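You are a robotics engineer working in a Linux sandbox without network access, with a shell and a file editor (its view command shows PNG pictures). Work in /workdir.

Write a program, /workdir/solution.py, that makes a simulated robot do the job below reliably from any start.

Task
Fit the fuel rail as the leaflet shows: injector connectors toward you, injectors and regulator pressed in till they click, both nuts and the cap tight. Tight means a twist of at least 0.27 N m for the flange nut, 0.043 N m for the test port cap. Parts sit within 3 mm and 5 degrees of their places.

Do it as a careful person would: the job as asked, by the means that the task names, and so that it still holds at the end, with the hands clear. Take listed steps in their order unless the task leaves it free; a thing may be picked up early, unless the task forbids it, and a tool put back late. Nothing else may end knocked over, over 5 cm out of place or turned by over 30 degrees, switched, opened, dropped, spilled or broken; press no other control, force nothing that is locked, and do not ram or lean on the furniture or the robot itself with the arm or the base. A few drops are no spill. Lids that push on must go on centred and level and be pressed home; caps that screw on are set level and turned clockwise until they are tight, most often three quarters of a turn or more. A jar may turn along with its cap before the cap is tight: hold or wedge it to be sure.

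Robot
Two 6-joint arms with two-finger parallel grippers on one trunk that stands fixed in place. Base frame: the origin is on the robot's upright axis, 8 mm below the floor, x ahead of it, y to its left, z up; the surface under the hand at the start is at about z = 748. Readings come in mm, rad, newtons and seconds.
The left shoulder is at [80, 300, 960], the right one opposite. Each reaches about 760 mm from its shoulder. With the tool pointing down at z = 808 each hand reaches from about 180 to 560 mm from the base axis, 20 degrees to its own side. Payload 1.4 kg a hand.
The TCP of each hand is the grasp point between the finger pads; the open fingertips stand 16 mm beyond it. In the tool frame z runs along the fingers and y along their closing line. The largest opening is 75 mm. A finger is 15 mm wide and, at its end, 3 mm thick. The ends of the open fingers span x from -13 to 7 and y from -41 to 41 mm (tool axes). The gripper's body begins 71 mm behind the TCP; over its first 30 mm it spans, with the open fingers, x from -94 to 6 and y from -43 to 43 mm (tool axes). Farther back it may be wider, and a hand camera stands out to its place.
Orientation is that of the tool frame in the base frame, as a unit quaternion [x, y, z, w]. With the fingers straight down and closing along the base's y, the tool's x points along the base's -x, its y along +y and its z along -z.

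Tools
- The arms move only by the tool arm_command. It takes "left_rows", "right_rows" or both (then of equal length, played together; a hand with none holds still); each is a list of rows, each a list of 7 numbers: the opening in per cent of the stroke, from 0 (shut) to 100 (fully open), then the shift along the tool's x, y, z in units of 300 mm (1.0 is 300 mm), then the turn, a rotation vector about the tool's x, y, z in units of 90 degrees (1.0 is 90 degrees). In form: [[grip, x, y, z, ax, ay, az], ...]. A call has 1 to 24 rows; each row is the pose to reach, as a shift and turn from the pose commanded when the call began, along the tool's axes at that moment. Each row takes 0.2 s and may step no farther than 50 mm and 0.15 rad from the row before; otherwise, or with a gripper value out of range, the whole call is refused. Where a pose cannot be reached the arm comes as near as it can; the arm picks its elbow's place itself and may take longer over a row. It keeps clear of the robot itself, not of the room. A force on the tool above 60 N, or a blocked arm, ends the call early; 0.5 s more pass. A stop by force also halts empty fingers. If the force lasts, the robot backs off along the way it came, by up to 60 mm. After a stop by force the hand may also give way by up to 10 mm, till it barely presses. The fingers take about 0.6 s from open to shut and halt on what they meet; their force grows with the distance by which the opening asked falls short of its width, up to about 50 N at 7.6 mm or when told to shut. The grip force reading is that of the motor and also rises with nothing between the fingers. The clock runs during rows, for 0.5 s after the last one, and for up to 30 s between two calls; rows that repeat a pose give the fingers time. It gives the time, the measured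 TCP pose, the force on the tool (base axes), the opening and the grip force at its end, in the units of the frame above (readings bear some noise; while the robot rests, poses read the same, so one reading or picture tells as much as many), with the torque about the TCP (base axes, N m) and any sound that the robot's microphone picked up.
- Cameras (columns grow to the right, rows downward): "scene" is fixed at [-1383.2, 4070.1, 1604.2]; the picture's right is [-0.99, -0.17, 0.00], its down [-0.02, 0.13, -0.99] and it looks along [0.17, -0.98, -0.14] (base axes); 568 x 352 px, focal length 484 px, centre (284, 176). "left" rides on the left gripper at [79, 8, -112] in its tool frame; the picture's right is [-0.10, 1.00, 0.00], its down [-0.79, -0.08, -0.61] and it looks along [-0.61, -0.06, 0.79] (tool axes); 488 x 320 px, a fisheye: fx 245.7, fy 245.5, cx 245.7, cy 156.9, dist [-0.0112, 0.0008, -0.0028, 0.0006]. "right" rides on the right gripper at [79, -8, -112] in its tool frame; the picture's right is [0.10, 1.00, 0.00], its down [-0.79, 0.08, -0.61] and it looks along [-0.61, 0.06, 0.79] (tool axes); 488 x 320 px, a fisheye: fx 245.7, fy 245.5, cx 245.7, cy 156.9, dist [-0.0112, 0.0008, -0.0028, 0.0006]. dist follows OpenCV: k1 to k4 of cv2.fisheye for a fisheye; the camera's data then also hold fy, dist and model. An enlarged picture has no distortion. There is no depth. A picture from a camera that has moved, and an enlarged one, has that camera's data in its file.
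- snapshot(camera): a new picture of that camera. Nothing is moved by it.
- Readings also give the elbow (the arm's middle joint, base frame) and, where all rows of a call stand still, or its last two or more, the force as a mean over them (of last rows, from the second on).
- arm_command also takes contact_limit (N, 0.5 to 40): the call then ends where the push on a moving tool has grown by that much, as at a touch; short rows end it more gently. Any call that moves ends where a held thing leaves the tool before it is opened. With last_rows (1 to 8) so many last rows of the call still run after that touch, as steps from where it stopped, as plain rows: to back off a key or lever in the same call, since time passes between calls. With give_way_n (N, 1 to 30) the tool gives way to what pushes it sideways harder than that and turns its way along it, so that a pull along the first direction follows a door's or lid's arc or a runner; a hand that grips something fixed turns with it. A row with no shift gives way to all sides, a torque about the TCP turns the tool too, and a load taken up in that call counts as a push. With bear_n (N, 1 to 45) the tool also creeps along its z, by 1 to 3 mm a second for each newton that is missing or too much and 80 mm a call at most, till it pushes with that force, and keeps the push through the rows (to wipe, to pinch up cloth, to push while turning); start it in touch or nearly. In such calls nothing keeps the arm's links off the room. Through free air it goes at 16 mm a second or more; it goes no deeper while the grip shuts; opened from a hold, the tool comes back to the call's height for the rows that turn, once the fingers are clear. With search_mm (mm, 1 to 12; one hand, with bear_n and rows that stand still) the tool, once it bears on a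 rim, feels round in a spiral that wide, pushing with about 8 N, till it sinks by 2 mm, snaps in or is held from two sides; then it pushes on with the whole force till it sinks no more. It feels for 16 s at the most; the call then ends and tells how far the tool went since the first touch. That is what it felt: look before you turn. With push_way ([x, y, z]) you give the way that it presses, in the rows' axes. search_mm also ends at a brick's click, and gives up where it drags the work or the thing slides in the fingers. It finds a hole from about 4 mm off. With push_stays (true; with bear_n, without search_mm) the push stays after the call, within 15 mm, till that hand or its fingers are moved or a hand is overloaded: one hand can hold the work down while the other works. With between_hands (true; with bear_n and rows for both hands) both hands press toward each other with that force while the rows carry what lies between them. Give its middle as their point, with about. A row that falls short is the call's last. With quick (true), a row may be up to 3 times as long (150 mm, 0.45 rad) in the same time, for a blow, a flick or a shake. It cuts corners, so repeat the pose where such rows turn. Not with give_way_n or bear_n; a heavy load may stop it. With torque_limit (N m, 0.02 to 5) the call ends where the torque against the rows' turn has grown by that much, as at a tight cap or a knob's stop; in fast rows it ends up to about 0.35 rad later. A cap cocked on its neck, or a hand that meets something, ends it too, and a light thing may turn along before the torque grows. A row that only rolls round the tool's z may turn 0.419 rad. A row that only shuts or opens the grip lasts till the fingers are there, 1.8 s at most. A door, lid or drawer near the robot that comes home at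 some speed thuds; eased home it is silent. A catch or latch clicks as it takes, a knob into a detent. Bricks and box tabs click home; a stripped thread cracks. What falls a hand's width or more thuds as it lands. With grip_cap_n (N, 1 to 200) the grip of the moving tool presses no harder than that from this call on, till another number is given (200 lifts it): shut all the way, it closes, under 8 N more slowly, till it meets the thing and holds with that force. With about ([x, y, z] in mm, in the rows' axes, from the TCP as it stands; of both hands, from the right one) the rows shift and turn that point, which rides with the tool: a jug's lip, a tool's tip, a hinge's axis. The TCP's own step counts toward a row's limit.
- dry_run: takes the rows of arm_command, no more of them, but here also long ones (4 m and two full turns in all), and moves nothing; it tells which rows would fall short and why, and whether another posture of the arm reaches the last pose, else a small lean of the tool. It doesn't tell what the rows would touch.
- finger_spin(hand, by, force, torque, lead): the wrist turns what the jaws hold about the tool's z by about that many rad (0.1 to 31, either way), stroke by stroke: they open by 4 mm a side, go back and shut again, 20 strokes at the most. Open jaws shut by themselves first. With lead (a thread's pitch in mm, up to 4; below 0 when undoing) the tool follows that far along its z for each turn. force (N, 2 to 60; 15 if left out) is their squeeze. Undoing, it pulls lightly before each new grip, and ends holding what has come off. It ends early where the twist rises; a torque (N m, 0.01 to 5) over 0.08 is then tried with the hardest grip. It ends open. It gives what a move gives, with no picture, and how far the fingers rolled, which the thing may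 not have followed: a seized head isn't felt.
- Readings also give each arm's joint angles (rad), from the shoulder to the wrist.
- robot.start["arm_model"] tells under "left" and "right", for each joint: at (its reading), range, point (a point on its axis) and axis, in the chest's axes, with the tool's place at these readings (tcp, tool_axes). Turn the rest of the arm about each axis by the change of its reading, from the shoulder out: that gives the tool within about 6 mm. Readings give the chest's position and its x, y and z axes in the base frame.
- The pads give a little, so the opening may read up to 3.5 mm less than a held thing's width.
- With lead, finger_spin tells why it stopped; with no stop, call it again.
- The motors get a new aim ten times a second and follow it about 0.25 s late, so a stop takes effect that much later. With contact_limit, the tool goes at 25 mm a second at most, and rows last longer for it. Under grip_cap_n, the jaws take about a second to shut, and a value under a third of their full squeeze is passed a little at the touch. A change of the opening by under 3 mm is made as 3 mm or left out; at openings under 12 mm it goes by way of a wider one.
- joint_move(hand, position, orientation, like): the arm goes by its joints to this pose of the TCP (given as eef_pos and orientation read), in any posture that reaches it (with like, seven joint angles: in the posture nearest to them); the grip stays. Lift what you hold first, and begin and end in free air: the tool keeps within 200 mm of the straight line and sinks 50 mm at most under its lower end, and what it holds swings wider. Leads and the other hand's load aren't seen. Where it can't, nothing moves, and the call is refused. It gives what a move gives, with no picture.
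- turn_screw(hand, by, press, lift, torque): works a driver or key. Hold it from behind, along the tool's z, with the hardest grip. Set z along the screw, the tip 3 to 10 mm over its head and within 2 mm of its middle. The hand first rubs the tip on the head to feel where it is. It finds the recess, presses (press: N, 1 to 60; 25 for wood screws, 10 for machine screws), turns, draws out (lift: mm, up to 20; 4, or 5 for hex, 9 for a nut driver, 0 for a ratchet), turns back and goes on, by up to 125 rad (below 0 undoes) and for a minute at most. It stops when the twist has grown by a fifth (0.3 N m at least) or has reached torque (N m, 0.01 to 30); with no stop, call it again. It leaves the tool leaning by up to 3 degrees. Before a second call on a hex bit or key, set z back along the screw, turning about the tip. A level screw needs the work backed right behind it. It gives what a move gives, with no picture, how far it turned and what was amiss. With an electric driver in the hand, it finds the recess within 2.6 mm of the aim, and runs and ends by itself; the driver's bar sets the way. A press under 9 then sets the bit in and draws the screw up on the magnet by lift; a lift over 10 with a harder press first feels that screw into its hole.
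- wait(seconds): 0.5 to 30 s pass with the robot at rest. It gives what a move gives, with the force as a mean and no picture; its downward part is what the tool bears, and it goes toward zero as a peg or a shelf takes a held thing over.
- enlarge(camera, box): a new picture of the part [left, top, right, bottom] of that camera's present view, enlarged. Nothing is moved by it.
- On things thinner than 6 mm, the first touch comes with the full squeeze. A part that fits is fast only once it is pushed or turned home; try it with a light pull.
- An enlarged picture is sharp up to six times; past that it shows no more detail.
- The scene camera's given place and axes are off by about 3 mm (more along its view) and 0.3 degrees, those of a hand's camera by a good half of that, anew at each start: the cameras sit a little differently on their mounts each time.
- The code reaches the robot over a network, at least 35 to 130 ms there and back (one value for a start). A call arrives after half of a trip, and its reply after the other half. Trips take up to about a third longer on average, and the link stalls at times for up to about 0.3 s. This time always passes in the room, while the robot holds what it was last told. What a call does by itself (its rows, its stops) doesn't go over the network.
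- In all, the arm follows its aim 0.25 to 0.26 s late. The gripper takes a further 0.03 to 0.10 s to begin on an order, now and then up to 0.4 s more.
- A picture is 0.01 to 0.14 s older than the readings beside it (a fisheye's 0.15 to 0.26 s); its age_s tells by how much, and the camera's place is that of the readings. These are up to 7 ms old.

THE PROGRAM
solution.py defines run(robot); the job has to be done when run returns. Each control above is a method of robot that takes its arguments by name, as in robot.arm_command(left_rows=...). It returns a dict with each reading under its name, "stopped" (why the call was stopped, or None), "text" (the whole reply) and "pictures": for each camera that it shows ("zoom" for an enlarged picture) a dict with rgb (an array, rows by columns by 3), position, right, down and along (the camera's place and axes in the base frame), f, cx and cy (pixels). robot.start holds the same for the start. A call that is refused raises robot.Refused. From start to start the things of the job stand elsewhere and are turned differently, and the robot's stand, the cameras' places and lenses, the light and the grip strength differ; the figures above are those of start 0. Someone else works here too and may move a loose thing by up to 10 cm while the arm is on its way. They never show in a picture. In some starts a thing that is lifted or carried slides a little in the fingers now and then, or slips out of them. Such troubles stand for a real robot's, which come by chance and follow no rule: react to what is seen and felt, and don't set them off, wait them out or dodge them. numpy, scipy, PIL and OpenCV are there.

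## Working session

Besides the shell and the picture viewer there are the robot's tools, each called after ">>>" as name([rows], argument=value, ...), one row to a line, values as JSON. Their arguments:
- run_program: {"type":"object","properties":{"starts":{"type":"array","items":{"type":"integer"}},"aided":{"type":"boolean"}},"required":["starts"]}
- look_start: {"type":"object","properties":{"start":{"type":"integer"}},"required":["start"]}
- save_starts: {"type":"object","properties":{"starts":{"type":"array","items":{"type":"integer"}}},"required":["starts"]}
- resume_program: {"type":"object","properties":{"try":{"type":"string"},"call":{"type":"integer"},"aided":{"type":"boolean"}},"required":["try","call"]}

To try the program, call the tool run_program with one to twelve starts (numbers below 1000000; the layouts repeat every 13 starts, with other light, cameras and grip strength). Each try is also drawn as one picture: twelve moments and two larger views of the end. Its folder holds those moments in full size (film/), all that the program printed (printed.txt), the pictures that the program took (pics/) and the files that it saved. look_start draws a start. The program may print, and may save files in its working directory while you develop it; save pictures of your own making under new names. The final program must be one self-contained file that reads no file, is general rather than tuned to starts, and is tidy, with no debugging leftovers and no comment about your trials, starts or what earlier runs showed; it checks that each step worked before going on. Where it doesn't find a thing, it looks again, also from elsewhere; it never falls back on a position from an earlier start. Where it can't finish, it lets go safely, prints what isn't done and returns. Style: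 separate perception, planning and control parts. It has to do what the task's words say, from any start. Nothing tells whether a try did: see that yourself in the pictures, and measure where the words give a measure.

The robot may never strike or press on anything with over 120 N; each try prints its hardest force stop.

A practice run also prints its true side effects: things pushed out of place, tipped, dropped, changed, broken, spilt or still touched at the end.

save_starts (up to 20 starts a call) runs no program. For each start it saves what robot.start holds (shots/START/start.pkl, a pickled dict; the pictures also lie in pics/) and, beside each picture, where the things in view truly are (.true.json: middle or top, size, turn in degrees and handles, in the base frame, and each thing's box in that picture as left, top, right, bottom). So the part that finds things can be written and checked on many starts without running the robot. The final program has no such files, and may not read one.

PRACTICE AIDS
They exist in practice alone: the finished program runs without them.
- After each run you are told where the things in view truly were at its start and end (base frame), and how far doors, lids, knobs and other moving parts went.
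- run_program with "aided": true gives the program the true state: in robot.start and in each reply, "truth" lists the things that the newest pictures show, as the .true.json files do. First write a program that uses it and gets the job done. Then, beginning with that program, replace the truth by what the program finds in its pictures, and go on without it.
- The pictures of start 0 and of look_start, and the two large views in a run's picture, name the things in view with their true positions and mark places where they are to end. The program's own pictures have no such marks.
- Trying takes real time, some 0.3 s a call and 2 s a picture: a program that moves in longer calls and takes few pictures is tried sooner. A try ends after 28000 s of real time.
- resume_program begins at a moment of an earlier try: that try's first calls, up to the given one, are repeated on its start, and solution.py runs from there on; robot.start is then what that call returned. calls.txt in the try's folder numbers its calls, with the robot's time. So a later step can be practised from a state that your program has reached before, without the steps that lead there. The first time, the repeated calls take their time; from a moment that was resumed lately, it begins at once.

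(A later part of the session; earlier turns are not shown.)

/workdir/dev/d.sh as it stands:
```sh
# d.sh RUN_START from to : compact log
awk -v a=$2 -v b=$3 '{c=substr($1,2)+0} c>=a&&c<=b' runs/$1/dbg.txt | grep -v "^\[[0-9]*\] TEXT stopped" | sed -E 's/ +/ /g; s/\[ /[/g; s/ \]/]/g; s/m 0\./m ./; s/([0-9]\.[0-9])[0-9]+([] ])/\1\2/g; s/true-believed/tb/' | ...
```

```bash
cd /workdir; bash dev/d.sh 062_start133 722 830; ls runs/062_start133
```

```text
[722] see manifold m .75 n 804 [-0.3 -0.0 -0.3] [0.1 -0.2 0.0]
[722] see rail m .82 n 611 [0.2 -0.4 0.5] [0.2 0.1 0.0]
[722] RESULT 1.1 mm .3 deg None
[723] CHECKPOINT 723 rail cpu 313
[723] plan nut 1.5 R(34/0>35/0)
[725] see nut m .85 n 231 [-1.1 1.2 0.0] [0. 0. 0.0]
[725] room 3.2 0.6 [1.1 -1.2 -0.0]
[727] see nut m .85 n 193 [-0.4 0.0 -1.0] [0.0 0.0 -0.4]
[730] at grip [0.4 -0.6 -0.2] [-0.5 -0.3 1.]
[732] gripped 15.9 13.0 [1.9 -0.9 0.0] [2.7 -1.7 -0.0]
[734] see held nut m .85 n 200 [0.6 0.9 0.7] [0.4 0.1 3.6]
[737] see manifold m .75 n 291 [1.7 0.7 0.3] [0. -0.1 -0.1]
[739] see manifold m .75 n 514 [-0.2 -0.0 -0.4] [-0.0 0.2 0.1]
[740] at 6 [-1.1 -1.1 3.3] [-0.2 0.1 -0.0] [2.4 1.7 0.7]
[741] see manifold m .72 n 60 [0.3 -0.0 0.1] [0.0 -0.0 -0.0]
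[742] see manifold m .67 n 310 [0.0 0.2 -0.4] [-0.0 0.1 0.0]
[742] see held nut m .77 n 327 [0.0 -0.1 -0.0] [0.0 0.5 0.5]
[742] sight [-1.5 -1.2 3.1] None
[743] at 4 [1.0 0.6 7.9] [0.3 -0.5 -0.0] [-4.9 -3.5 -1.5]
[744] SETBACK the right arm was stopped: stopped in row 8 (right hand): the held thing left the tool; the commanded pose is now the measured one 
[745] plan nut 1.5 R(34/0>34/0)
[747] SETBACK the right arm was stopped: stopped in row 9 (right hand): the force on the tool passed its limit at 60 N (the readings are from after th
[748] plan nut 1.7 R(34/0>34/0)
[750] wider 0.4 0.69
[750] see manifold m .69 n 446 [2.9 1.3 10.3] [0.4 -1.1 -0.2]
[752] see manifold m .79 n 547 [-0.8 -0.4 -0.2] [-0.0 0.0 0.0]
[753] at 6 [0.2 -2.4 -2.2] [-1.4 0.1 0.8] [17.3 14.4 -41.7]
[754] wider 0.2 0.72
[754] see manifold m .72 n 79 [1.2 0.8 1.6] [0.3 -0.7 -0.5]
[755] see manifold m .72 n 322 [0.1 0.2 -0.1] [0.0 0.0 -0.1]
[755] wider 0.3 0.37
[755] see held nut m .33 n 191 [0.1 0.3 2.8] [0.1 -0.0 -0.1]
[755] round [0.0]
[755] in hand anew 0.25
[755] SETBACK the nut is not in the hand as it was taken 
[758] plan nut 2.4 R(34/0>34/0)
[759] SETBACK the right arm was stopped: stopped in row 7 (right hand): the force on the tool passed its limit at 60 N (the readings are from after th
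[761] plan nut 2.9 R(34/0>34/0)up332,84 L(29/0>29/0)
[762] SETBACK the right arm was stopped: stopped in row 6 (right hand): the force on the tool passed its limit at 60 N (the readings are from after th
[766] wider 0.3 0.38
[766] see nut m .37 n 90 [-1.8 -4.1 -2.] [-0.3 -0.0 -0.1]
[769] round [0.0]
[769] inspect nut [518.1 12.3 746.7] right merit 0.1 match 0.5 shown 0.2 48
[771] round [0.0]
[771] inspect nut [518.1 12.3 746.7] right merit 0.0 match 0.5 shown 0.0 49
[774] patch [515. -25. 795.] 6 6 6
[777] patch [515. -25. 795.] 6 6 6
[777] round [0.0 0.0 0.0 0.0 0.0 0.0 0.0 0.0 0.0]
[779] round [0.0]
[779] inspect nut [509.6 15.2 753.8] left merit 0.1 match 0.5 shown 0.8 84
[781] round [0.0]
[781] inspect nut [509.6 15.2 753.8] left merit 0.3 match 0.5 shown 0.5 87
[784] round [0.0]
[784] inspect nut [509.6 15.2 753.8] left merit 0.0 match 0.5 shown 0.1 97
[786] round [0.0]
[786] inspect nut [511.8 -24.2 790.6] left merit 0.0 match 0.5 shown 1.0 147
[788] round [0.0]
[788] inspect nut [511.8 -24.2 790.6] left merit 0.1 match 0.5 shown 0.2 79
[790] inspect nut [521.0 -13.8 783.7] left merit 0.2 match 0.6 shown 0.1 77
[792] round [0.0]
[792] inspect nut [521.0 -13.8 783.7] left merit 0.0 match 0.5 shown 0.1 75
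[794] patch [440. 0. 757.2] 17 22 16
[797] patch [515. -125. 799.7] 6 7 5
[799] patch [615. -75. 751.6] 1 2 1
[799] round [0.3 0.1 0.1 0.1 0.1 0.1 0.1 0.1 0.1]
[801] inspect nut [563.3 -83.2 741.5] left merit 0.9 match 0.9 shown 0.6 65
[804] inspect nut [565.5 -83.7 737.7] left merit 0.8 match 0.8 shown 0.6 168
[804] plan driver 1.1 R(24/0>24/0)
[807] see driver m .68 n 312 [-1.4 -0.1 3.] [0.3 -0.3 -0.3]
[807] room 9.0 0.5 [1.4 0.1 -3.]
[809] see driver m .74 n 300 [-0.8 0.6 -0.5] [1.0 -0.9 -0.2]
[810] at grip [-0.5 0.5 -0.7] [-0.7 -0.6 2.]
[811] gripped 24.6 24.9 [-0.8 0.6 -0.9] [-4.2 4.0 0.3]
[814] see stand m .74 n 274 [-0.0 0.5 -0.9] [0.1 0.0 0.1]
[817] see stand m .69 n 392 [-0.4 -2.5 -0.7] [-0.1 0.1 0.1]
[818] see stand m .76 n 268 [0.3 -0.1 -0.0] [0.0 -0.0 0.0]
[819] see stand m .74 n 283 [-0.2 0.5 -0.7] [-0.0 0.0 0.0]
[819] see held driver m .68 n 571 [2.0 1.1 -3.5] [-1.0 1.8 -0.2]
[819] sight [-1.6 0.8 7.8] None
[820] see held driver m .68 n 358 [-0.1 -0.1 2.7] [-0.6 0.7 0.6]
[820] SETBACK the nut cannot be pushed 
[822] see held driver m .70 n 349 [-0.6 -0.4 0.4] [0.2 -0.3 0.1]
[822] SETBACK the nut cannot be pushed 
[824] see held driver m .69 n 350 [-0.3 -0.2 0.3] [0.1 -0.1 0.1]
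[824] SETBACK the nut cannot be pushed 
[826] see held driver m .69 n 352 [-0.1 -0.1 0.0] [0.0 -0.0 -0.0]
[826] SETBACK the nut cannot be pushed 
[827] plan driver 1.3 R(29/0>27/0)
calls.txt
dbg.txt
film
film.png
log.pkl
pics
printed.txt
solution.py
state_130.pkl
state_148.pkl
state_2197.pkl
state_356.pkl
state_637.pkl
state_690.pkl
state_723.pkl
```

```bash
cd /workdir; cat src/k_handling.py
```

```text
SQUEEZE = {'seal': 200, 'injector': 200, 'spacer': 35, 'rail': 200, 'nut': 35, 'cap': 12, 'regulator': 200,
           'driver': 200}
CLICKING = ('injector', 'regulator')
SEAL_PINCH, MOST_SAG = 1.9, 66.0
LEADS, THREAD_LENGTHS = {'nut': 1.25, 'cap': 0.8}, {'nut': 8.8, 'cap': 2.4}
TIGHT = {'nut': 0.27, 'cap': 0.043}
SURELY_TIGHT = {'nut': 1.5 * TIGHT['nut'], 'cap': 2 * TIGHT['cap']}
CRANK_SQUEEZES = {'nut': (8, 200), 'cap': (14, 20)}    # to run down and to tighten


class Load:
    """A part in a hand: its pose in the tool frame, its width there, and whether it cannot swivel."""

    def __init__(self, part, frame, width, firm):
        self.part, self.frame, self.width, self.firm = part, frame, width, firm
        self.setbacks, self.snapped = 0, False

    @property
    def middle(self):
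        return self.part.at(self.frame).middle


class Observer(Station):
    """Measures things in close pictures."""

    @staticmethod
    def outline(thing):
        """Points that frame a thing for an enlarged picture."""
        balls = thing.balls()
        return (balls[:, None, :3] + balls[:, None, 3:] * np.vstack([np.eye(3), -np.eye(3)])).reshape(-1, 3)

    def see(self, thing, pictures, focus, doubt):
        """The pose of a thing, held or not, in close pictures; None if it doesn't show there."""
        guess, others = thing, self.world.solids(thing)
        for arm in self.arms.values():
            if arm.load and arm.load.part is thing:
                guess, others = arm.held, others + [arm.hand]
            elif arm.load:
                others = self.world.solids(thing, arm.load.part) + [arm.hand, arm.held]
        fit = measure(guess, pictures, focus, doubt, others)
        if fit.match < 0.66:
            wider = measure(guess, pictures, focus, 9 * doubt, others, restarts=20)
            dbg('   wider %.2f %.2f' % (fit.match, wider.match))  #dev
            fit = wider if wider.match > fit.match + (0.015 if thing.kind == 'driver' else 0.1) else fit
        dbg('   see', 'held' if guess is not thing else '', thing.kind, 'm %.2f n %d' % (fit.match, fit.count), carry(fit.thing.frame @ inverse(guess.frame), focus) - focus, difference(fit.thing.frame, guess.frame)[3:] / DEG)  #dev
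        for picture in pictures: note('measure', picture=picture, thing=guess, fit=fit.thing, others=others, focus=focus, doubt=doubt, match=fit.match, held=guess is not thing)  #dev
        least = 0.35 if thing.kind == 'seal' and guess is not thing else 0.52
        return fit.thing.frame if likeness(fit, pictures, others) > least and fit.count > 20 else None

    def register(self, arm, thing, pictures, focus, doubt, most=np.inf):
        """Corrects where the arm and its pictures are believed to be, from a known thing in them.

        Returns the pose of the thing as it is seen to be turned about the focus.
        """
        frame = self.see(thing, pictures, focus, doubt)
        shift = None if frame is None else focus - carry(frame @ inverse(thing.frame), focus)
        if shift is None or length(shift) > most:
            raise Setback(f'the {thing.kind} is not where it was')
        arm.model.local = arm.model.local + shift
        for picture in pictures:
            picture.repose(thing.frame @ inverse(frame) @ picture.camera)
        return shifted(frame, shift)

    def anchor(self, arm, part, spot):
        """With the arm registered to a loose part: corrects the places of both by the big things near a spot."""
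        def shift_both(shift):
            part.frame, arm.model.local = shifted(part.frame, shift), arm.model.local + shift

        if length(arm.model.local) > 7:
            shift_both(-arm.model.local)
        near = [thing for thing in self.world.solids(part) if thing.size.max() > 200 and thing.distance(spot[None])[0] < 45
                and thing.place[2] + thing.size[2] > part.middle[2] - 1]
        for thing in near:
            frame = self.see(thing, [arm.look(spot[None], 100)], spot, spread(3, 0.3))
            shift = ORIGIN if frame is None else carry(frame @ inverse(thing.frame), spot) - spot
            if thing is near[0]:
                shift_both(-shift)
            else:
                thing.frame = shifted(thing.frame, shift * [1, 1, 0])
        shift_both(self.world.rested(part).place - part.place)

    def check_load(self, arm, pictures, shift, turn_deg, spin_deg):
        """Finds how the part sits in the hand."""
        part = arm.load.part
        doubt = spread((shift, 0.25, shift), (turn_deg / 3, turn_deg, turn_deg / 3), axes_of(arm.tool))
        doubt += spread(0, (0, 0, spin_deg * (part.kind in ('injector', 'nut'))), axes_of(arm.held.frame))
        if part.kind == 'seal' and len(pictures) == 1:
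            doubt = spread((shift, shift, 0.1), 0.5, axes_of(pictures[0].camera))
        frame = self.see(part, pictures, carry(arm.tool, PAD_MIDDLE), doubt)
        if frame is None and arm.width > 5 and part.kind not in LONG:
            fit, merit = pose_part(part.kind, arm.held.middle, pictures, part.scale, self.world.solids(part))
            dbg('   in hand anew %.2f' % merit)  #dev
            frame = fit.thing.frame if merit > 0.6 else None
        if frame is None and part.kind != 'seal':
            raise Setback(f'the {part.kind} is not in the hand as it was taken')
        if frame is None or part.at(frame).distance(carry(arm.tool, [FRONT_CORNER, BACK_CORNER, PAD_DEEP])).min() > 3.5:
            raise LostGrip(f'the {part.kind} is no longer between the fingers')
        arm.load.frame = inverse(arm.tool) @ frame

    def range_load(self, arm, pictures):
        """Corrects the arm along its own line of sight by where its load shows in pictures from aside."""
        held = arm.held
        doubt = spread((0.4, 0.4, 3), 0.4, swing(Z, unit(held.middle - place_of(arm.camera))))
        fit = measure(held, pictures, held.middle, doubt, self.world.solids(arm.load.part) + [arm.hand], restarts=6)
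        dbg('   ranged m %.2f n %d' % (fit.match, fit.count), fit.thing.middle - held.middle)  #dev
        if fit.match > 0.5 and fit.count > 20:
            arm.model.local = arm.model.local + fit.thing.middle - held.middle

    def review(self, arm, part, host, doubt):
        """Measures, against its host, how a part sits that the arm has just let go of."""
        pictures = [arm.look(np.vstack([self.outline(part), part.place + ring_points(18, [-18, 0], 6)]), 5)]
        wide = [arm.look(part.place[None], 85)] if part.kind == 'nut' else []
        self.register(arm, host, pictures + wide, part.place, spread(0.8, 0.25))
        frame = self.see(part, pictures, part.place, doubt)
        if frame is None:
            raise Setback(f'the {part.kind} is not where it was put')
        part.frame = frame

    def view_part(self, part, earlier=()):
        top = self.outline(part)[:, 2].max() + 2
        return self.view(part.middle * [1, 1, 0] + ring_points(0.2 * part.size.max(), [top], 6), (220, 280, 340), earlier)

    def register_host(self, arm, berth):
        self.register(arm, berth.host, [arm.look(berth.mouth[None], 85)], berth.mouth, spread(2.5, 0.3))

    def find_anew(self, part, *spots):
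        """Looks for a part at the spots, then round about; it is struck off if it isn't found."""
        self.world.things.remove(part)
        found = next(filter(None, (self.inspect(part.kind, spot) for spot in spots)), None) or self.seek(part.kind, part.middle)
        if found:
            part.frame = found.frame
            self.world.things.append(part)

    def relocate(self, part):
        """Makes sure that a part is where it is believed to be, or else finds out where it has got to."""
        try:
            arm = self.view_part(part)
            part.frame = self.register(arm, part, [arm.look(self.outline(part), 20)], part.middle, spread(4, 4))
            self.anchor(arm, part, part.middle)
        except Setback:
            self.find_anew(part, *[part.middle] * (part.kind not in LONG))

    def mouths(self, arm, berth):
        """The points at which the load will meet its host."""
        if arm.load.part.kind == 'rail':
            return self.world.manifold.point([(STUD_X, y, STUD_TOP) for y in STUD_Y])
        return berth.mouth[None]

    def post_viewers(self, arm, berth):
        """The arms whose cameras see the load over its berth; the free one is brought to look from aside."""
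        mouths, viewers = self.mouths(arm, berth), []
        for viewer in (arm, self.other(arm)):
            try:
                if viewer is not arm:
                    points = np.vstack([mouth + ring_points(15, (1, 9), 5) for mouth in mouths])
                    self.view(points, (230, 300, 380, 470), [arm.camera], 0.4 * len(mouths), [viewer])
                self.register(viewer, berth.host, [viewer.look(mouths, 85)], berth.mouth, spread(2.5, 0.3))
                viewers.append(viewer)
            except Setback as setback:
                dbg('  no view', viewer.side, setback)  #dev
                continue
        return viewers

    def sight(self, arm, berth, viewers, spin_deg=2):
        """Finds where the load is against the mouth of its berth."""
        mouths, seen, registered = self.mouths(arm, berth), [], []
        scenes = [np.vstack([self.outline(arm.held), berth.mouth + ring_points(20, [-20, 0], 6)])]
        scenes += [mouth + ring_points(30, [-45, 5], 6) for mouth in mouths if len(mouths) > 1]
        for viewer in viewers:
            pictures = [viewer.look(scene, 4) for scene in scenes[:1 if viewer is arm else None]]
            with suppress(Setback):
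                self.register(viewer, berth.host, pictures, berth.mouth, spread(0.6, 0.2), 3.5)
                registered.append(viewer)
            seen += pictures * (viewer is arm or viewer in registered)
        if not registered:
            raise Setback(f'the place of the {arm.load.part.kind} is not to be seen')
        squeezed = arm.load.part.kind == 'seal' and len(seen) == 2
        self.check_load(arm, seen[:1] if squeezed else seen, 1.5, 3, spin_deg)
        if squeezed:
            self.range_load(arm, seen[1:])
        dbg('  sight', arm.held.place - berth.mouth, truly(arm.robot, arm.load.part.kind, arm.held.middle))  #dev


class Handler(Observer):
    """Takes parts up and sets them down, guided by the hands' cameras."""

    def __init__(self, robot):
        super().__init__(robot)
        self.clicked, self.slips, self.setbacks = set(), Counter(), Counter()
        self.stance = None

    def go_to(self, arm, tool, opening=FULL_OPENING):
        self.stance = tool
        q, margin = arm.model.solve(shifted(tool, arm.model.local))
        if margin < 0.02:
            raise Setback(f'the {arm.side} arm cannot reach there')
        self.go(arm, q, opening)

    @staticmethod
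    def home_in(arm, goal, point=ORIGIN, tolerance=1.2):
        for _ in range(3):
            arm.glide(goal, point=point)
            if length(arm.shortfall(point)) < tolerance:
                break

    def plan(self, part, goals, arm=None):
        """The first hop of the best way for a part, which the arm may be holding, to one of the berths."""
        held = arm and (arm.side, inverse(arm.load.frame), arm.load.width, arm.load.firm)
        cost, hops = plan_hops(self.world, self.calibration.models, part, goals, held)
        dbg(' plan', part.kind, '%.2f' % cost, desc(part, hops))  #dev
        if not hops:
            raise NoGrip(f'there is no way to bring the {part.kind} to its place')
        return hops[0]

    def has_room(self, arm, part, hop):
        tool = part.frame @ hop.take_grip
        stops = np.stack([tool, opened(tool, (hop.take_opening - hop.width) / 2), shifted(tool, LIFT * Z)])
        q, margins = arm.model.solve(stops)
        balls = arm_balls(arm.model, q[:2], hand_balls([hop.width, hop.take_opening]))
        dbg('  room %.1f' % self.world.clearance(balls, self.world.without(part), 9).min(), margins.min(), arm.model.local)  #dev
        return margins.min() > 0.02 and self.world.clearance(balls, self.world.without(part), 3).min() > -0.8

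    def grasp(self, part, hop):
        """Shuts a hand on the part and returns its arm; None if the part turns out to lie so that there's no room."""
        arm, grip, width, opening = self.arms[hop.side], hop.take_grip, hop.width, hop.take_opening

        def goal(back):
            return opened(part.frame @ grip, (opening - width) / 2) @ pose(-back * Z)

        upright = axis_of(part.frame)[2] > 0.99 and part.kind not in ('injector', 'driver')
        turn = (0.3, 0.3, 6 if part.kind == 'nut' else 1) if upright else (2, 2, 3)
        self.go_to(arm, part.frame @ grip @ pose(-BACK_OFF * Z), opening)
        for back, slack in ((16, 4), (0, 1)):
            pinch = carry(part.frame @ grip, PAD_MIDDLE)
            part.frame = self.register(arm, part, [arm.look(self.outline(part), 2 + 2 * slack)], pinch, spread(slack, turn))
            if back:
                self.anchor(arm, part, pinch)
                if not self.has_room(arm, part, hop):
                    return None
            self.home_in(arm, goal(back), tolerance=1.3 + back)
        if length(arm.shortfall()) > 4.5:
            raise Bump(f'the fingers meet something beside the {part.kind}')
        dbg('  at grip', arm.shortfall(), arm.force)  #dev
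        arm.relax()
        rows = arm.line(arm.tool @ inverse(goal(0)) @ part.frame @ grip, 3)
        shut = width - SEAL_PINCH - 0.5 * min(self.slips[part], 4) if part.kind == 'seal' else 0
        openings = np.r_[np.linspace(opening, width + 2, len(rows) + 1)[1:-1], [shut] * 3]
        with suppress(LostGrip):
            arm.play(settling(settling(rows)), openings, free=False, grip_cap_n=SQUEEZE[part.kind])
        if arm.width > width:
            arm.grip(shut)
        dbg('  gripped', arm.width, round(width, 1), arm.shortfall(), arm.force)  #dev
        askew = length(difference(grip, hop.held_grip)[3:])
        if not -5 < arm.width - width < 3 + 2 * (part.kind == 'nut') + 20 * askew:
            raise Setback(f'the {part.kind} is not between the fingers')
        miss = inverse(arm.tool) @ part.frame @ grip
        arm.load = Load(part, pose(-miss[1, 3] * Y) @ miss @ inverse(hop.held_grip), width, hop.firm)
        return arm

    def twist(self, arm, berth):
        """Turns the load where it stands to its pose in the berth; False if the hand has no room for that."""
        viewers = []
        for _ in range(4):
            viewers = viewers or self.post_viewers(arm, berth)
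            self.sight(arm, berth, viewers, 6)
            goal = self.aim(arm, pose(arm.held.place, axes_of(berth.frame)))
            turn = length(difference(goal, arm.tool)[3:])
            if turn < 1.2 * DEG:
                break
            if turn > 7 * DEG:
                self.park(self.other(arm))
                viewers = []
            arm.relax()
            try:
                rows = arm.line(goal, 25, place_of(arm.load.frame))
            except Setback:
< truncated lines 277-327 >
...ike) @ arm.load.frame)
            goal = pose(place_of(goal), swing(held[:, 2], axis_of(goal)) @ held)
        return goal @ inverse(arm.load.frame)

    def set_down(self, arm, hop):
        berth = hop.berth
        self.go_to(arm, shifted(self.aim(arm, berth.frame, berth.frame @ hop.put_grip), (berth.depth + HOVER) * Z))
        if berth.host:
            self.enter(arm, berth)
        else:
            arm.glide(self.aim(arm, shifted(berth.frame, 5 * Z)))

    def enter(self, arm, berth):
        """Brings the load, from above, some way into the mouth of a berth."""
        def move(height, pace):
            arm.glide(self.aim(arm, shifted(berth.frame, (berth.depth + height) * Z + aside)), None, pace,
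                      place_of(arm.load.frame), height > 0)
            dbg('  at', height, arm.held.place - berth.mouth, difference(arm.tool, self.aim(arm, berth.frame))[3:] / DEG, arm.force)  #dev
            return (berth.mouth - arm.held.place)[2]

        def astray():
            tips = carry(inverse(arm.tool), self.mouths(arm, berth))
            miss = carry(arm.tool, tips) - carry(self.aim(arm, berth.frame), tips)
            return length(miss[:, :2]).max() > 1.5 or axis_of(arm.held.frame)[2] < np.cos(1.5 * DEG)

        inside, aside = 0 if arm.load.part.kind in THREADED else min(7.0, berth.depth + 1), ORIGIN
        viewers = self.post_viewers(arm, berth)
        move(6, 8)
        for aside in np.vstack([ORIGIN, ORIGIN, ring_points(1.2, [0], 3), ring_points(2.4, [0], 5)]):
            self.sight(arm, berth, viewers)
            if length(difference(self.aim(arm, berth.frame), arm.tool)[3:]) > 12 * DEG:
                raise Setback(f'the {arm.load.part.kind} has turned in the fingers')
            if astray():
                move(4, 5)
            if move(-3.5, 3) > min(1.5, inside - 3) and (inside < 5 or move(-inside, 3) > inside - 3.5):
                return
            arm.glide(shifted(arm.tool, 5 * Z), pace=4)
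        raise Setback(f'the {arm.load.part.kind} does not go in')

    def lower(self, arm, berth, height):
        """Goes down until the load is at that height over its pose in the berth; where it sticks, it is wiggled.

        The soft wrist turns friction from below into a push aside, which jams; so a force straight down leads the way.
        """
        tip, goal = place_of(arm.load.frame), shifted(arm.tool, (place_of(berth.frame) - arm.held.place + height)[2] * Z)
        for force in (2 * bool(berth.host), 4, 6, 8):
            arm.relax()
            if force > 4:
                self.wiggle(arm)
                arm.relax()
            rows = settling(arm.line(goal, 4))
            to_go = np.abs(arm.model.tool(rows)[:, 2, 3] - goal[2, 3])
            leads = np.minimum(force, to_go / arm.kinematics.sag(arm.q))
            arm.play(rows, None, np.outer(leads, arm.preload(arm.q, np.r_[-Z, ORIGIN], tip)), free=False)
            dbg('  lowered', arm.held.place - place_of(berth.frame), arm.force)  #dev
            if arm.shortfall(tip)[2] > height - 5 or not berth.host:
                return
        raise Setback(f'the {arm.load.part.kind} sticks on its way in')

    @staticmethod
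    def bear_down(arm, point, forces, rock=False):
        """Pushes down by a point of the tool, harder and harder and at last rocking, unless its load snaps in."""
        forces = np.unique(np.minimum(forces, MOST_SAG / arm.kinematics.sag(arm.q)))
        for push in [[-force * Z] for force in forces] + [ring_points(aside, [-forces[-1]], 12) for aside in (3, 7)] * rock:
            if not (arm.load and arm.load.snapped):
                arm.push(push, point)
                dbg('  press %.0f' % -push[0][2], difference(arm.tool @ pose(point), arm.intended_tool @ pose(point)) * U6, arm.force, arm.width)  #dev
                arm.follow(0.5 * rock)
        arm.push([ORIGIN], point)

    @staticmethod
    def wiggle(arm):
        """Pushes the load lightly down and toward all sides, so that it finds the middle of its hole."""
        arm.push([*ring_points(2.5, [-1.5, -3], 8), -6 * Z, -6 * Z, ORIGIN], place_of(arm.load.frame))

    def tamp(self, part, spot, opening, forces, bias=ORIGIN):
        """Presses on a spot of a part with the fingertips, biased square to their closing line; returns the arm."""
        options = [(*press_stance(self.world, arm.model, arm.q, spot, opening, self.world.without(part)), arm)
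                   for arm in self.arms.values()]
        cost, tool, tip, arm = min(options, key=lambda option: option[0])
        if not np.isfinite(cost):
            raise Setback(f'no hand can press on the {part.kind}')
        dbg(' tamp', arm.side, cost, tip, arm.kinematics.sag(arm.model.solve(tool)[0]))  #dev
        tool = shifted(tool, bias - dot(bias, axis_of(tool, 1)) * axis_of(tool, 1))
        self.go_to(arm, shifted(tool, 8 * Z) @ pose(-18 * Z), opening)
        self.register(arm, self.world.manifold, [arm.look(spot[None], 85)], spot, spread(2.5, 0.3))
        self.home_in(arm, shifted(tool, 7 * Z), tip, 2)
        with suppress(Setback):
            self.register(arm, self.world.manifold, [arm.look(spot[None], margin) for margin in (30, 85)], spot, spread(1, 0.25), 4)
        arm.glide(tool, pace=3, free=False)
        self.bear_down(arm, tip, forces)
        arm.glide(shifted(tool, 6 * Z) @ pose(-25 * Z))
        return arm

    def let_go(self, arm, opening):
        arm.load.part.frame = arm.held.frame
        if arm.load.snapped and arm.load.part.kind in CLICKING:
            self.clicked.add(arm.load.part)
        gap, arm.load = (opening - arm.load.width) / 2, None
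        arm.relax()
        rows = np.vstack([arm.intended] * 2)
        with suppress(Setback):
            rows = np.vstack([arm.intended, arm.line(opened(arm.tool, gap), 2)])
        arm.play(settling(rows), np.r_[np.linspace(arm.width + 4, opening, len(rows)), opening], free=False)
        self.retreat(arm)

    def put_aside(self, arm):
        """Lays the load on a free spot, however it sits in the hand."""
        opening = arm.load.width + 12
        tool = unloading_stance(self.world, arm.model, arm.load.part, arm.load.frame, opening)
        if tool is None:
            raise Setback(f'there is no place to lay the {arm.load.part.kind} down')
        self.go_to(arm, shifted(tool, HOVER * Z))
        arm.glide(tool, pace=3, free=False)
        self.let_go(arm, opening)

    def draw(self, part, berth):
        """Draws a part out of its berth, and sets the berth to where the cameras then take the part to have stood."""
        if arm := self.grasp(part, self.plan(part, [berth])):
            start = arm.tool
            arm.glide(shifted(start, (berth.depth - 6) * Z), pace=5, free=False)
            in_mouth, rise = arm.q, place_of(arm.tool - start)[2]
            arm.glide(shifted(start, (berth.depth + 8) * Z), pace=5)
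            arm.model.local = ORIGIN
            self.sight(arm, berth, self.post_viewers(arm, berth))
            berth.frame = shifted(arm.model.tool(in_mouth) @ arm.load.frame, -rise * Z)
        return arm

    def shove(self, driver, berth, part, start):
        """Takes the driver from its berth, unless it is in hand, and pushes a part farther from its start."""
        if not (arm := self.holder() or self.draw(driver, berth)):
            return
        self.check_load(arm, [arm.look(self.outline(arm.held))], 1.5, 5, 0)
        push = plan_shove(self.world, self.calibration.models, arm.side, driver, arm.load.frame, part, part.middle - start)
        if not push:
            raise Setback(f'the {part.kind} cannot be pushed')
        dbg(' shove', self.world.manifold.local(part.middle), push.shift, '%.1f' % push.merit, push.outcome, truly(arm.robot, 'driver', arm.held.middle))  #dev
        self.go_to(arm, self.aim(arm, push.stops[0]))
        with suppress(Setback):
            self.register(arm, self.world.manifold, [arm.look(push.floor[None], 130)], push.floor, spread(2.5, 0.3), 9)
        nose = place_of(arm.load.frame)
        arm.glide(self.aim(arm, push.stops[1]), pace=6, point=nose)
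        down = arm.shortfall(nose)[2] > -8
        for stop in push.stops[[3, 4] if down else [0]]:
            dbg('  nose', self.world.manifold.local(arm.held.place), arm.shortfall(nose), arm.force)  #dev
            arm.glide(self.aim(arm, stop), pace=6, point=nose)
        part.frame = shifted(part.frame, 0.8 * down * push.outcome)
        self.find_anew(part)
        if part in self.world.things:
            self.relocate(part)

    @staticmethod
    def retreat(arm):
        """Draws an open hand back along its fingers, as far as the arm can."""
        for back in (BACK_OFF, 25, 12):
            with suppress(Setback):
                return arm.glide(arm.tool @ pose(-back * Z))


class Fastener(Handler):
    """Screws parts on with the fingers, stroke by stroke, with the hand swinging round the thread."""

    def swing(self, arm, crank, part, start, end, pace=45.0):
        """Turns the part clockwise; returns the twist (N m) that the arm feels about the thread at the end."""
        rows = arm.rows(crank.tools(part.place, np.linspace(start, end, 17), LEADS[part.kind] * part.scale), pace)
        with suppress(LostGrip):
            arm.play(settling(rows), free=False)
        return arm.torque[2] + np.cross(place_of(arm.tool) - part.place, arm.force)[2] / 1000

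    @staticmethod
    def holds_fast(arm):
        """Pulls lightly on what the hand holds; False if that comes up."""
        arm.glide(shifted(arm.tool, 8 * Z), pace=3, free=False)
        dbg('  pulled', arm.shortfall(np.array(PAD_TIP)), arm.force)  #dev
        return arm.shortfall(np.array(PAD_TIP))[2] - 0.2 * arm.force[2] > 2.3

    def start_thread(self, part, seat):
        """Sets a part level on its thread and turns it till it has caught."""
        arm, hop = self.deliver(part, seat)
        part.frame = frame = shifted(seat.frame, THREAD_LENGTHS[part.kind] * part.scale * Z)
        crank = Crank(self.world, arm.model, part, seat, shifted(self.aim(arm, frame), -part.place))
        span = max(crank.span, 30 * DEG)
        for depth in (1, 3, 5):
            pressed = part.at(shifted(frame, -depth * Z))
            arm.glide(crank.tools(pressed.place), pace=3, free=False)
            self.swing(arm, crank, pressed, 0, span, 30)
            if self.holds_fast(arm):
                self.let_go(arm, hop.put_opening)
                part.frame = frame
                return
            arm.play(arm.rows(crank.tools(pressed.place + 8 * Z, np.linspace(span, 0, 17)), 30))
        raise Setback(f'the {part.kind} does not catch its thread')

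    def tighten(self, arm, crank, part, idle):
        """One stroke in short steps, up to a twist well over what is asked for; returns the twists that were felt."""
        angle, twists = 0.0, [0.0, 0.0]
        while angle < crank.span and min(twists[-2:]) < SURELY_TIGHT[part.kind] and arm.width > 5:
            step = min(np.interp(twists[-1], (0.1, 0.4), (20, 4)) * DEG, crank.span - angle)
            twists.append(self.swing(arm, crank, part, angle, angle + step, 25) - idle)
            angle += step
        dbg('  twists', np.array(twists[2:]), 'idle %.2f' % idle, arm.width)  #dev
        return np.array(twists)

    def swing_back(self, arm, crank, part, seat):
        """Opens and returns for the next stroke; the part's height is measured or, where it is hidden, reckoned."""
        arm.relax()
        turned = -difference(arm.tool, crank.tools(part.place))[5]
        rows = arm.rows(crank.tools(part.place, np.linspace(turned, 0, 17)), 48)
        arm.play(np.vstack([arm.intended, arm.intended, rows, rows[-1]]), crank.opening)
        sunk = min(turned / (2 * np.pi) * LEADS[part.kind] * part.scale, (part.place - place_of(seat.frame))[2])
        part.frame = shifted(part.frame, -sunk * Z)
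        with suppress(Setback):
            self.review(arm, part, seat.host, spread((0.05, 0.05, 0.8), (0.1, 0.1, 30)))

    def run_down(self, arm, crank, part, seat):
        """Makes strokes until the part is felt to be tight, or the pads have long slipped on a cap that is down.

        The cap's small twist hardly shows beside the joints' friction, so it gets three turns at the least.
        """
        lead, is_nut = LEADS[part.kind] * part.scale, part.kind == 'nut'
        per_turn = int(np.ceil(2 * np.pi / crank.span - 0.01))
        heights, idles, tight_steps, stalls = [], [0.1], [], 0
        for stroke in range(12 * per_turn):
            heights.append((part.place - place_of(seat.frame))[2])
            stalls = (stalls + 1) * (stroke >= per_turn and heights[-1 - per_turn] - heights[-1] < 0.3 * lead)
            may_end = is_nut or stroke * crank.span > 5.9 * np.pi
            if stalls > per_turn and may_end and heights[-1] > 1.5:
                break
            if stalls > per_turn and may_end and not is_nut:
                return
            firm = stalls > 0 or is_nut and heights[-1] < 1.3
            self.home_in(arm, crank.tools(part.place), np.array(PAD_TIP))
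            arm.shut(CRANK_SQUEEZES[part.kind][int(firm)], crank.width + 3)
            if arm.width < crank.width - 3.5:
                raise LostGrip(f'the {part.kind} is not on its thread')
            if firm:
                twists = self.tighten(arm, crank, part, np.percentile(idles, 40))
                tight_steps.append(is_nut * (twists > 1.2 * TIGHT[part.kind]).sum())
                slips_when_tight = sum(tight_steps) > 2 and np.count_nonzero(tight_steps) > 1
                if may_end and (twists[-2:].min() >= SURELY_TIGHT[part.kind] or slips_when_tight):
                    return
            else:
                idles.append(self.swing(arm, crank, part, 0, crank.span))
            dbg('  stroke h %.2f T %.2f' % (heights[-1], idles[-1]), arm.width, arm.shortfall(), truly(arm.robot, part.kind, part.at(seat.frame).middle))  #dev
            self.swing_back(arm, crank, part, seat)
        raise Setback(f'the {part.kind} does not run down its thread')

    def screw_on(self, part, seat):
        if self.holder() or not seat.holds(part):
            self.start_thread(part, seat)
        crank, arm = max(((Crank(self.world, arm.model, part, seat), arm) for arm in self.arms.values()),
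                         key=lambda option: option[0].merit)
        dbg(' crank', arm.side, crank.span / DEG, angle_between(axis_of(crank.grip), -Z) / DEG)  #dev
        if not crank.span:
            raise Setback(f'no hand can turn the {part.kind}')
        self.go_to(arm, crank.tools(part.place) @ pose(-BACK_OFF / 2 * Z), crank.opening)
        self.register_host(arm, seat)
        part.frame = pose(np.r_[seat.mouth[:2], part.place[2]])
        with suppress(Setback):
            self.review(arm, part, seat.host, spread((0.3, 0.3, 1.5), (0.1, 0.1, 30)))
        self.run_down(arm, crank, part, seat)
        arm.relax()
        arm.play([arm.intended] * 3, crank.opening)
        self.retreat(arm)
        return arm
```

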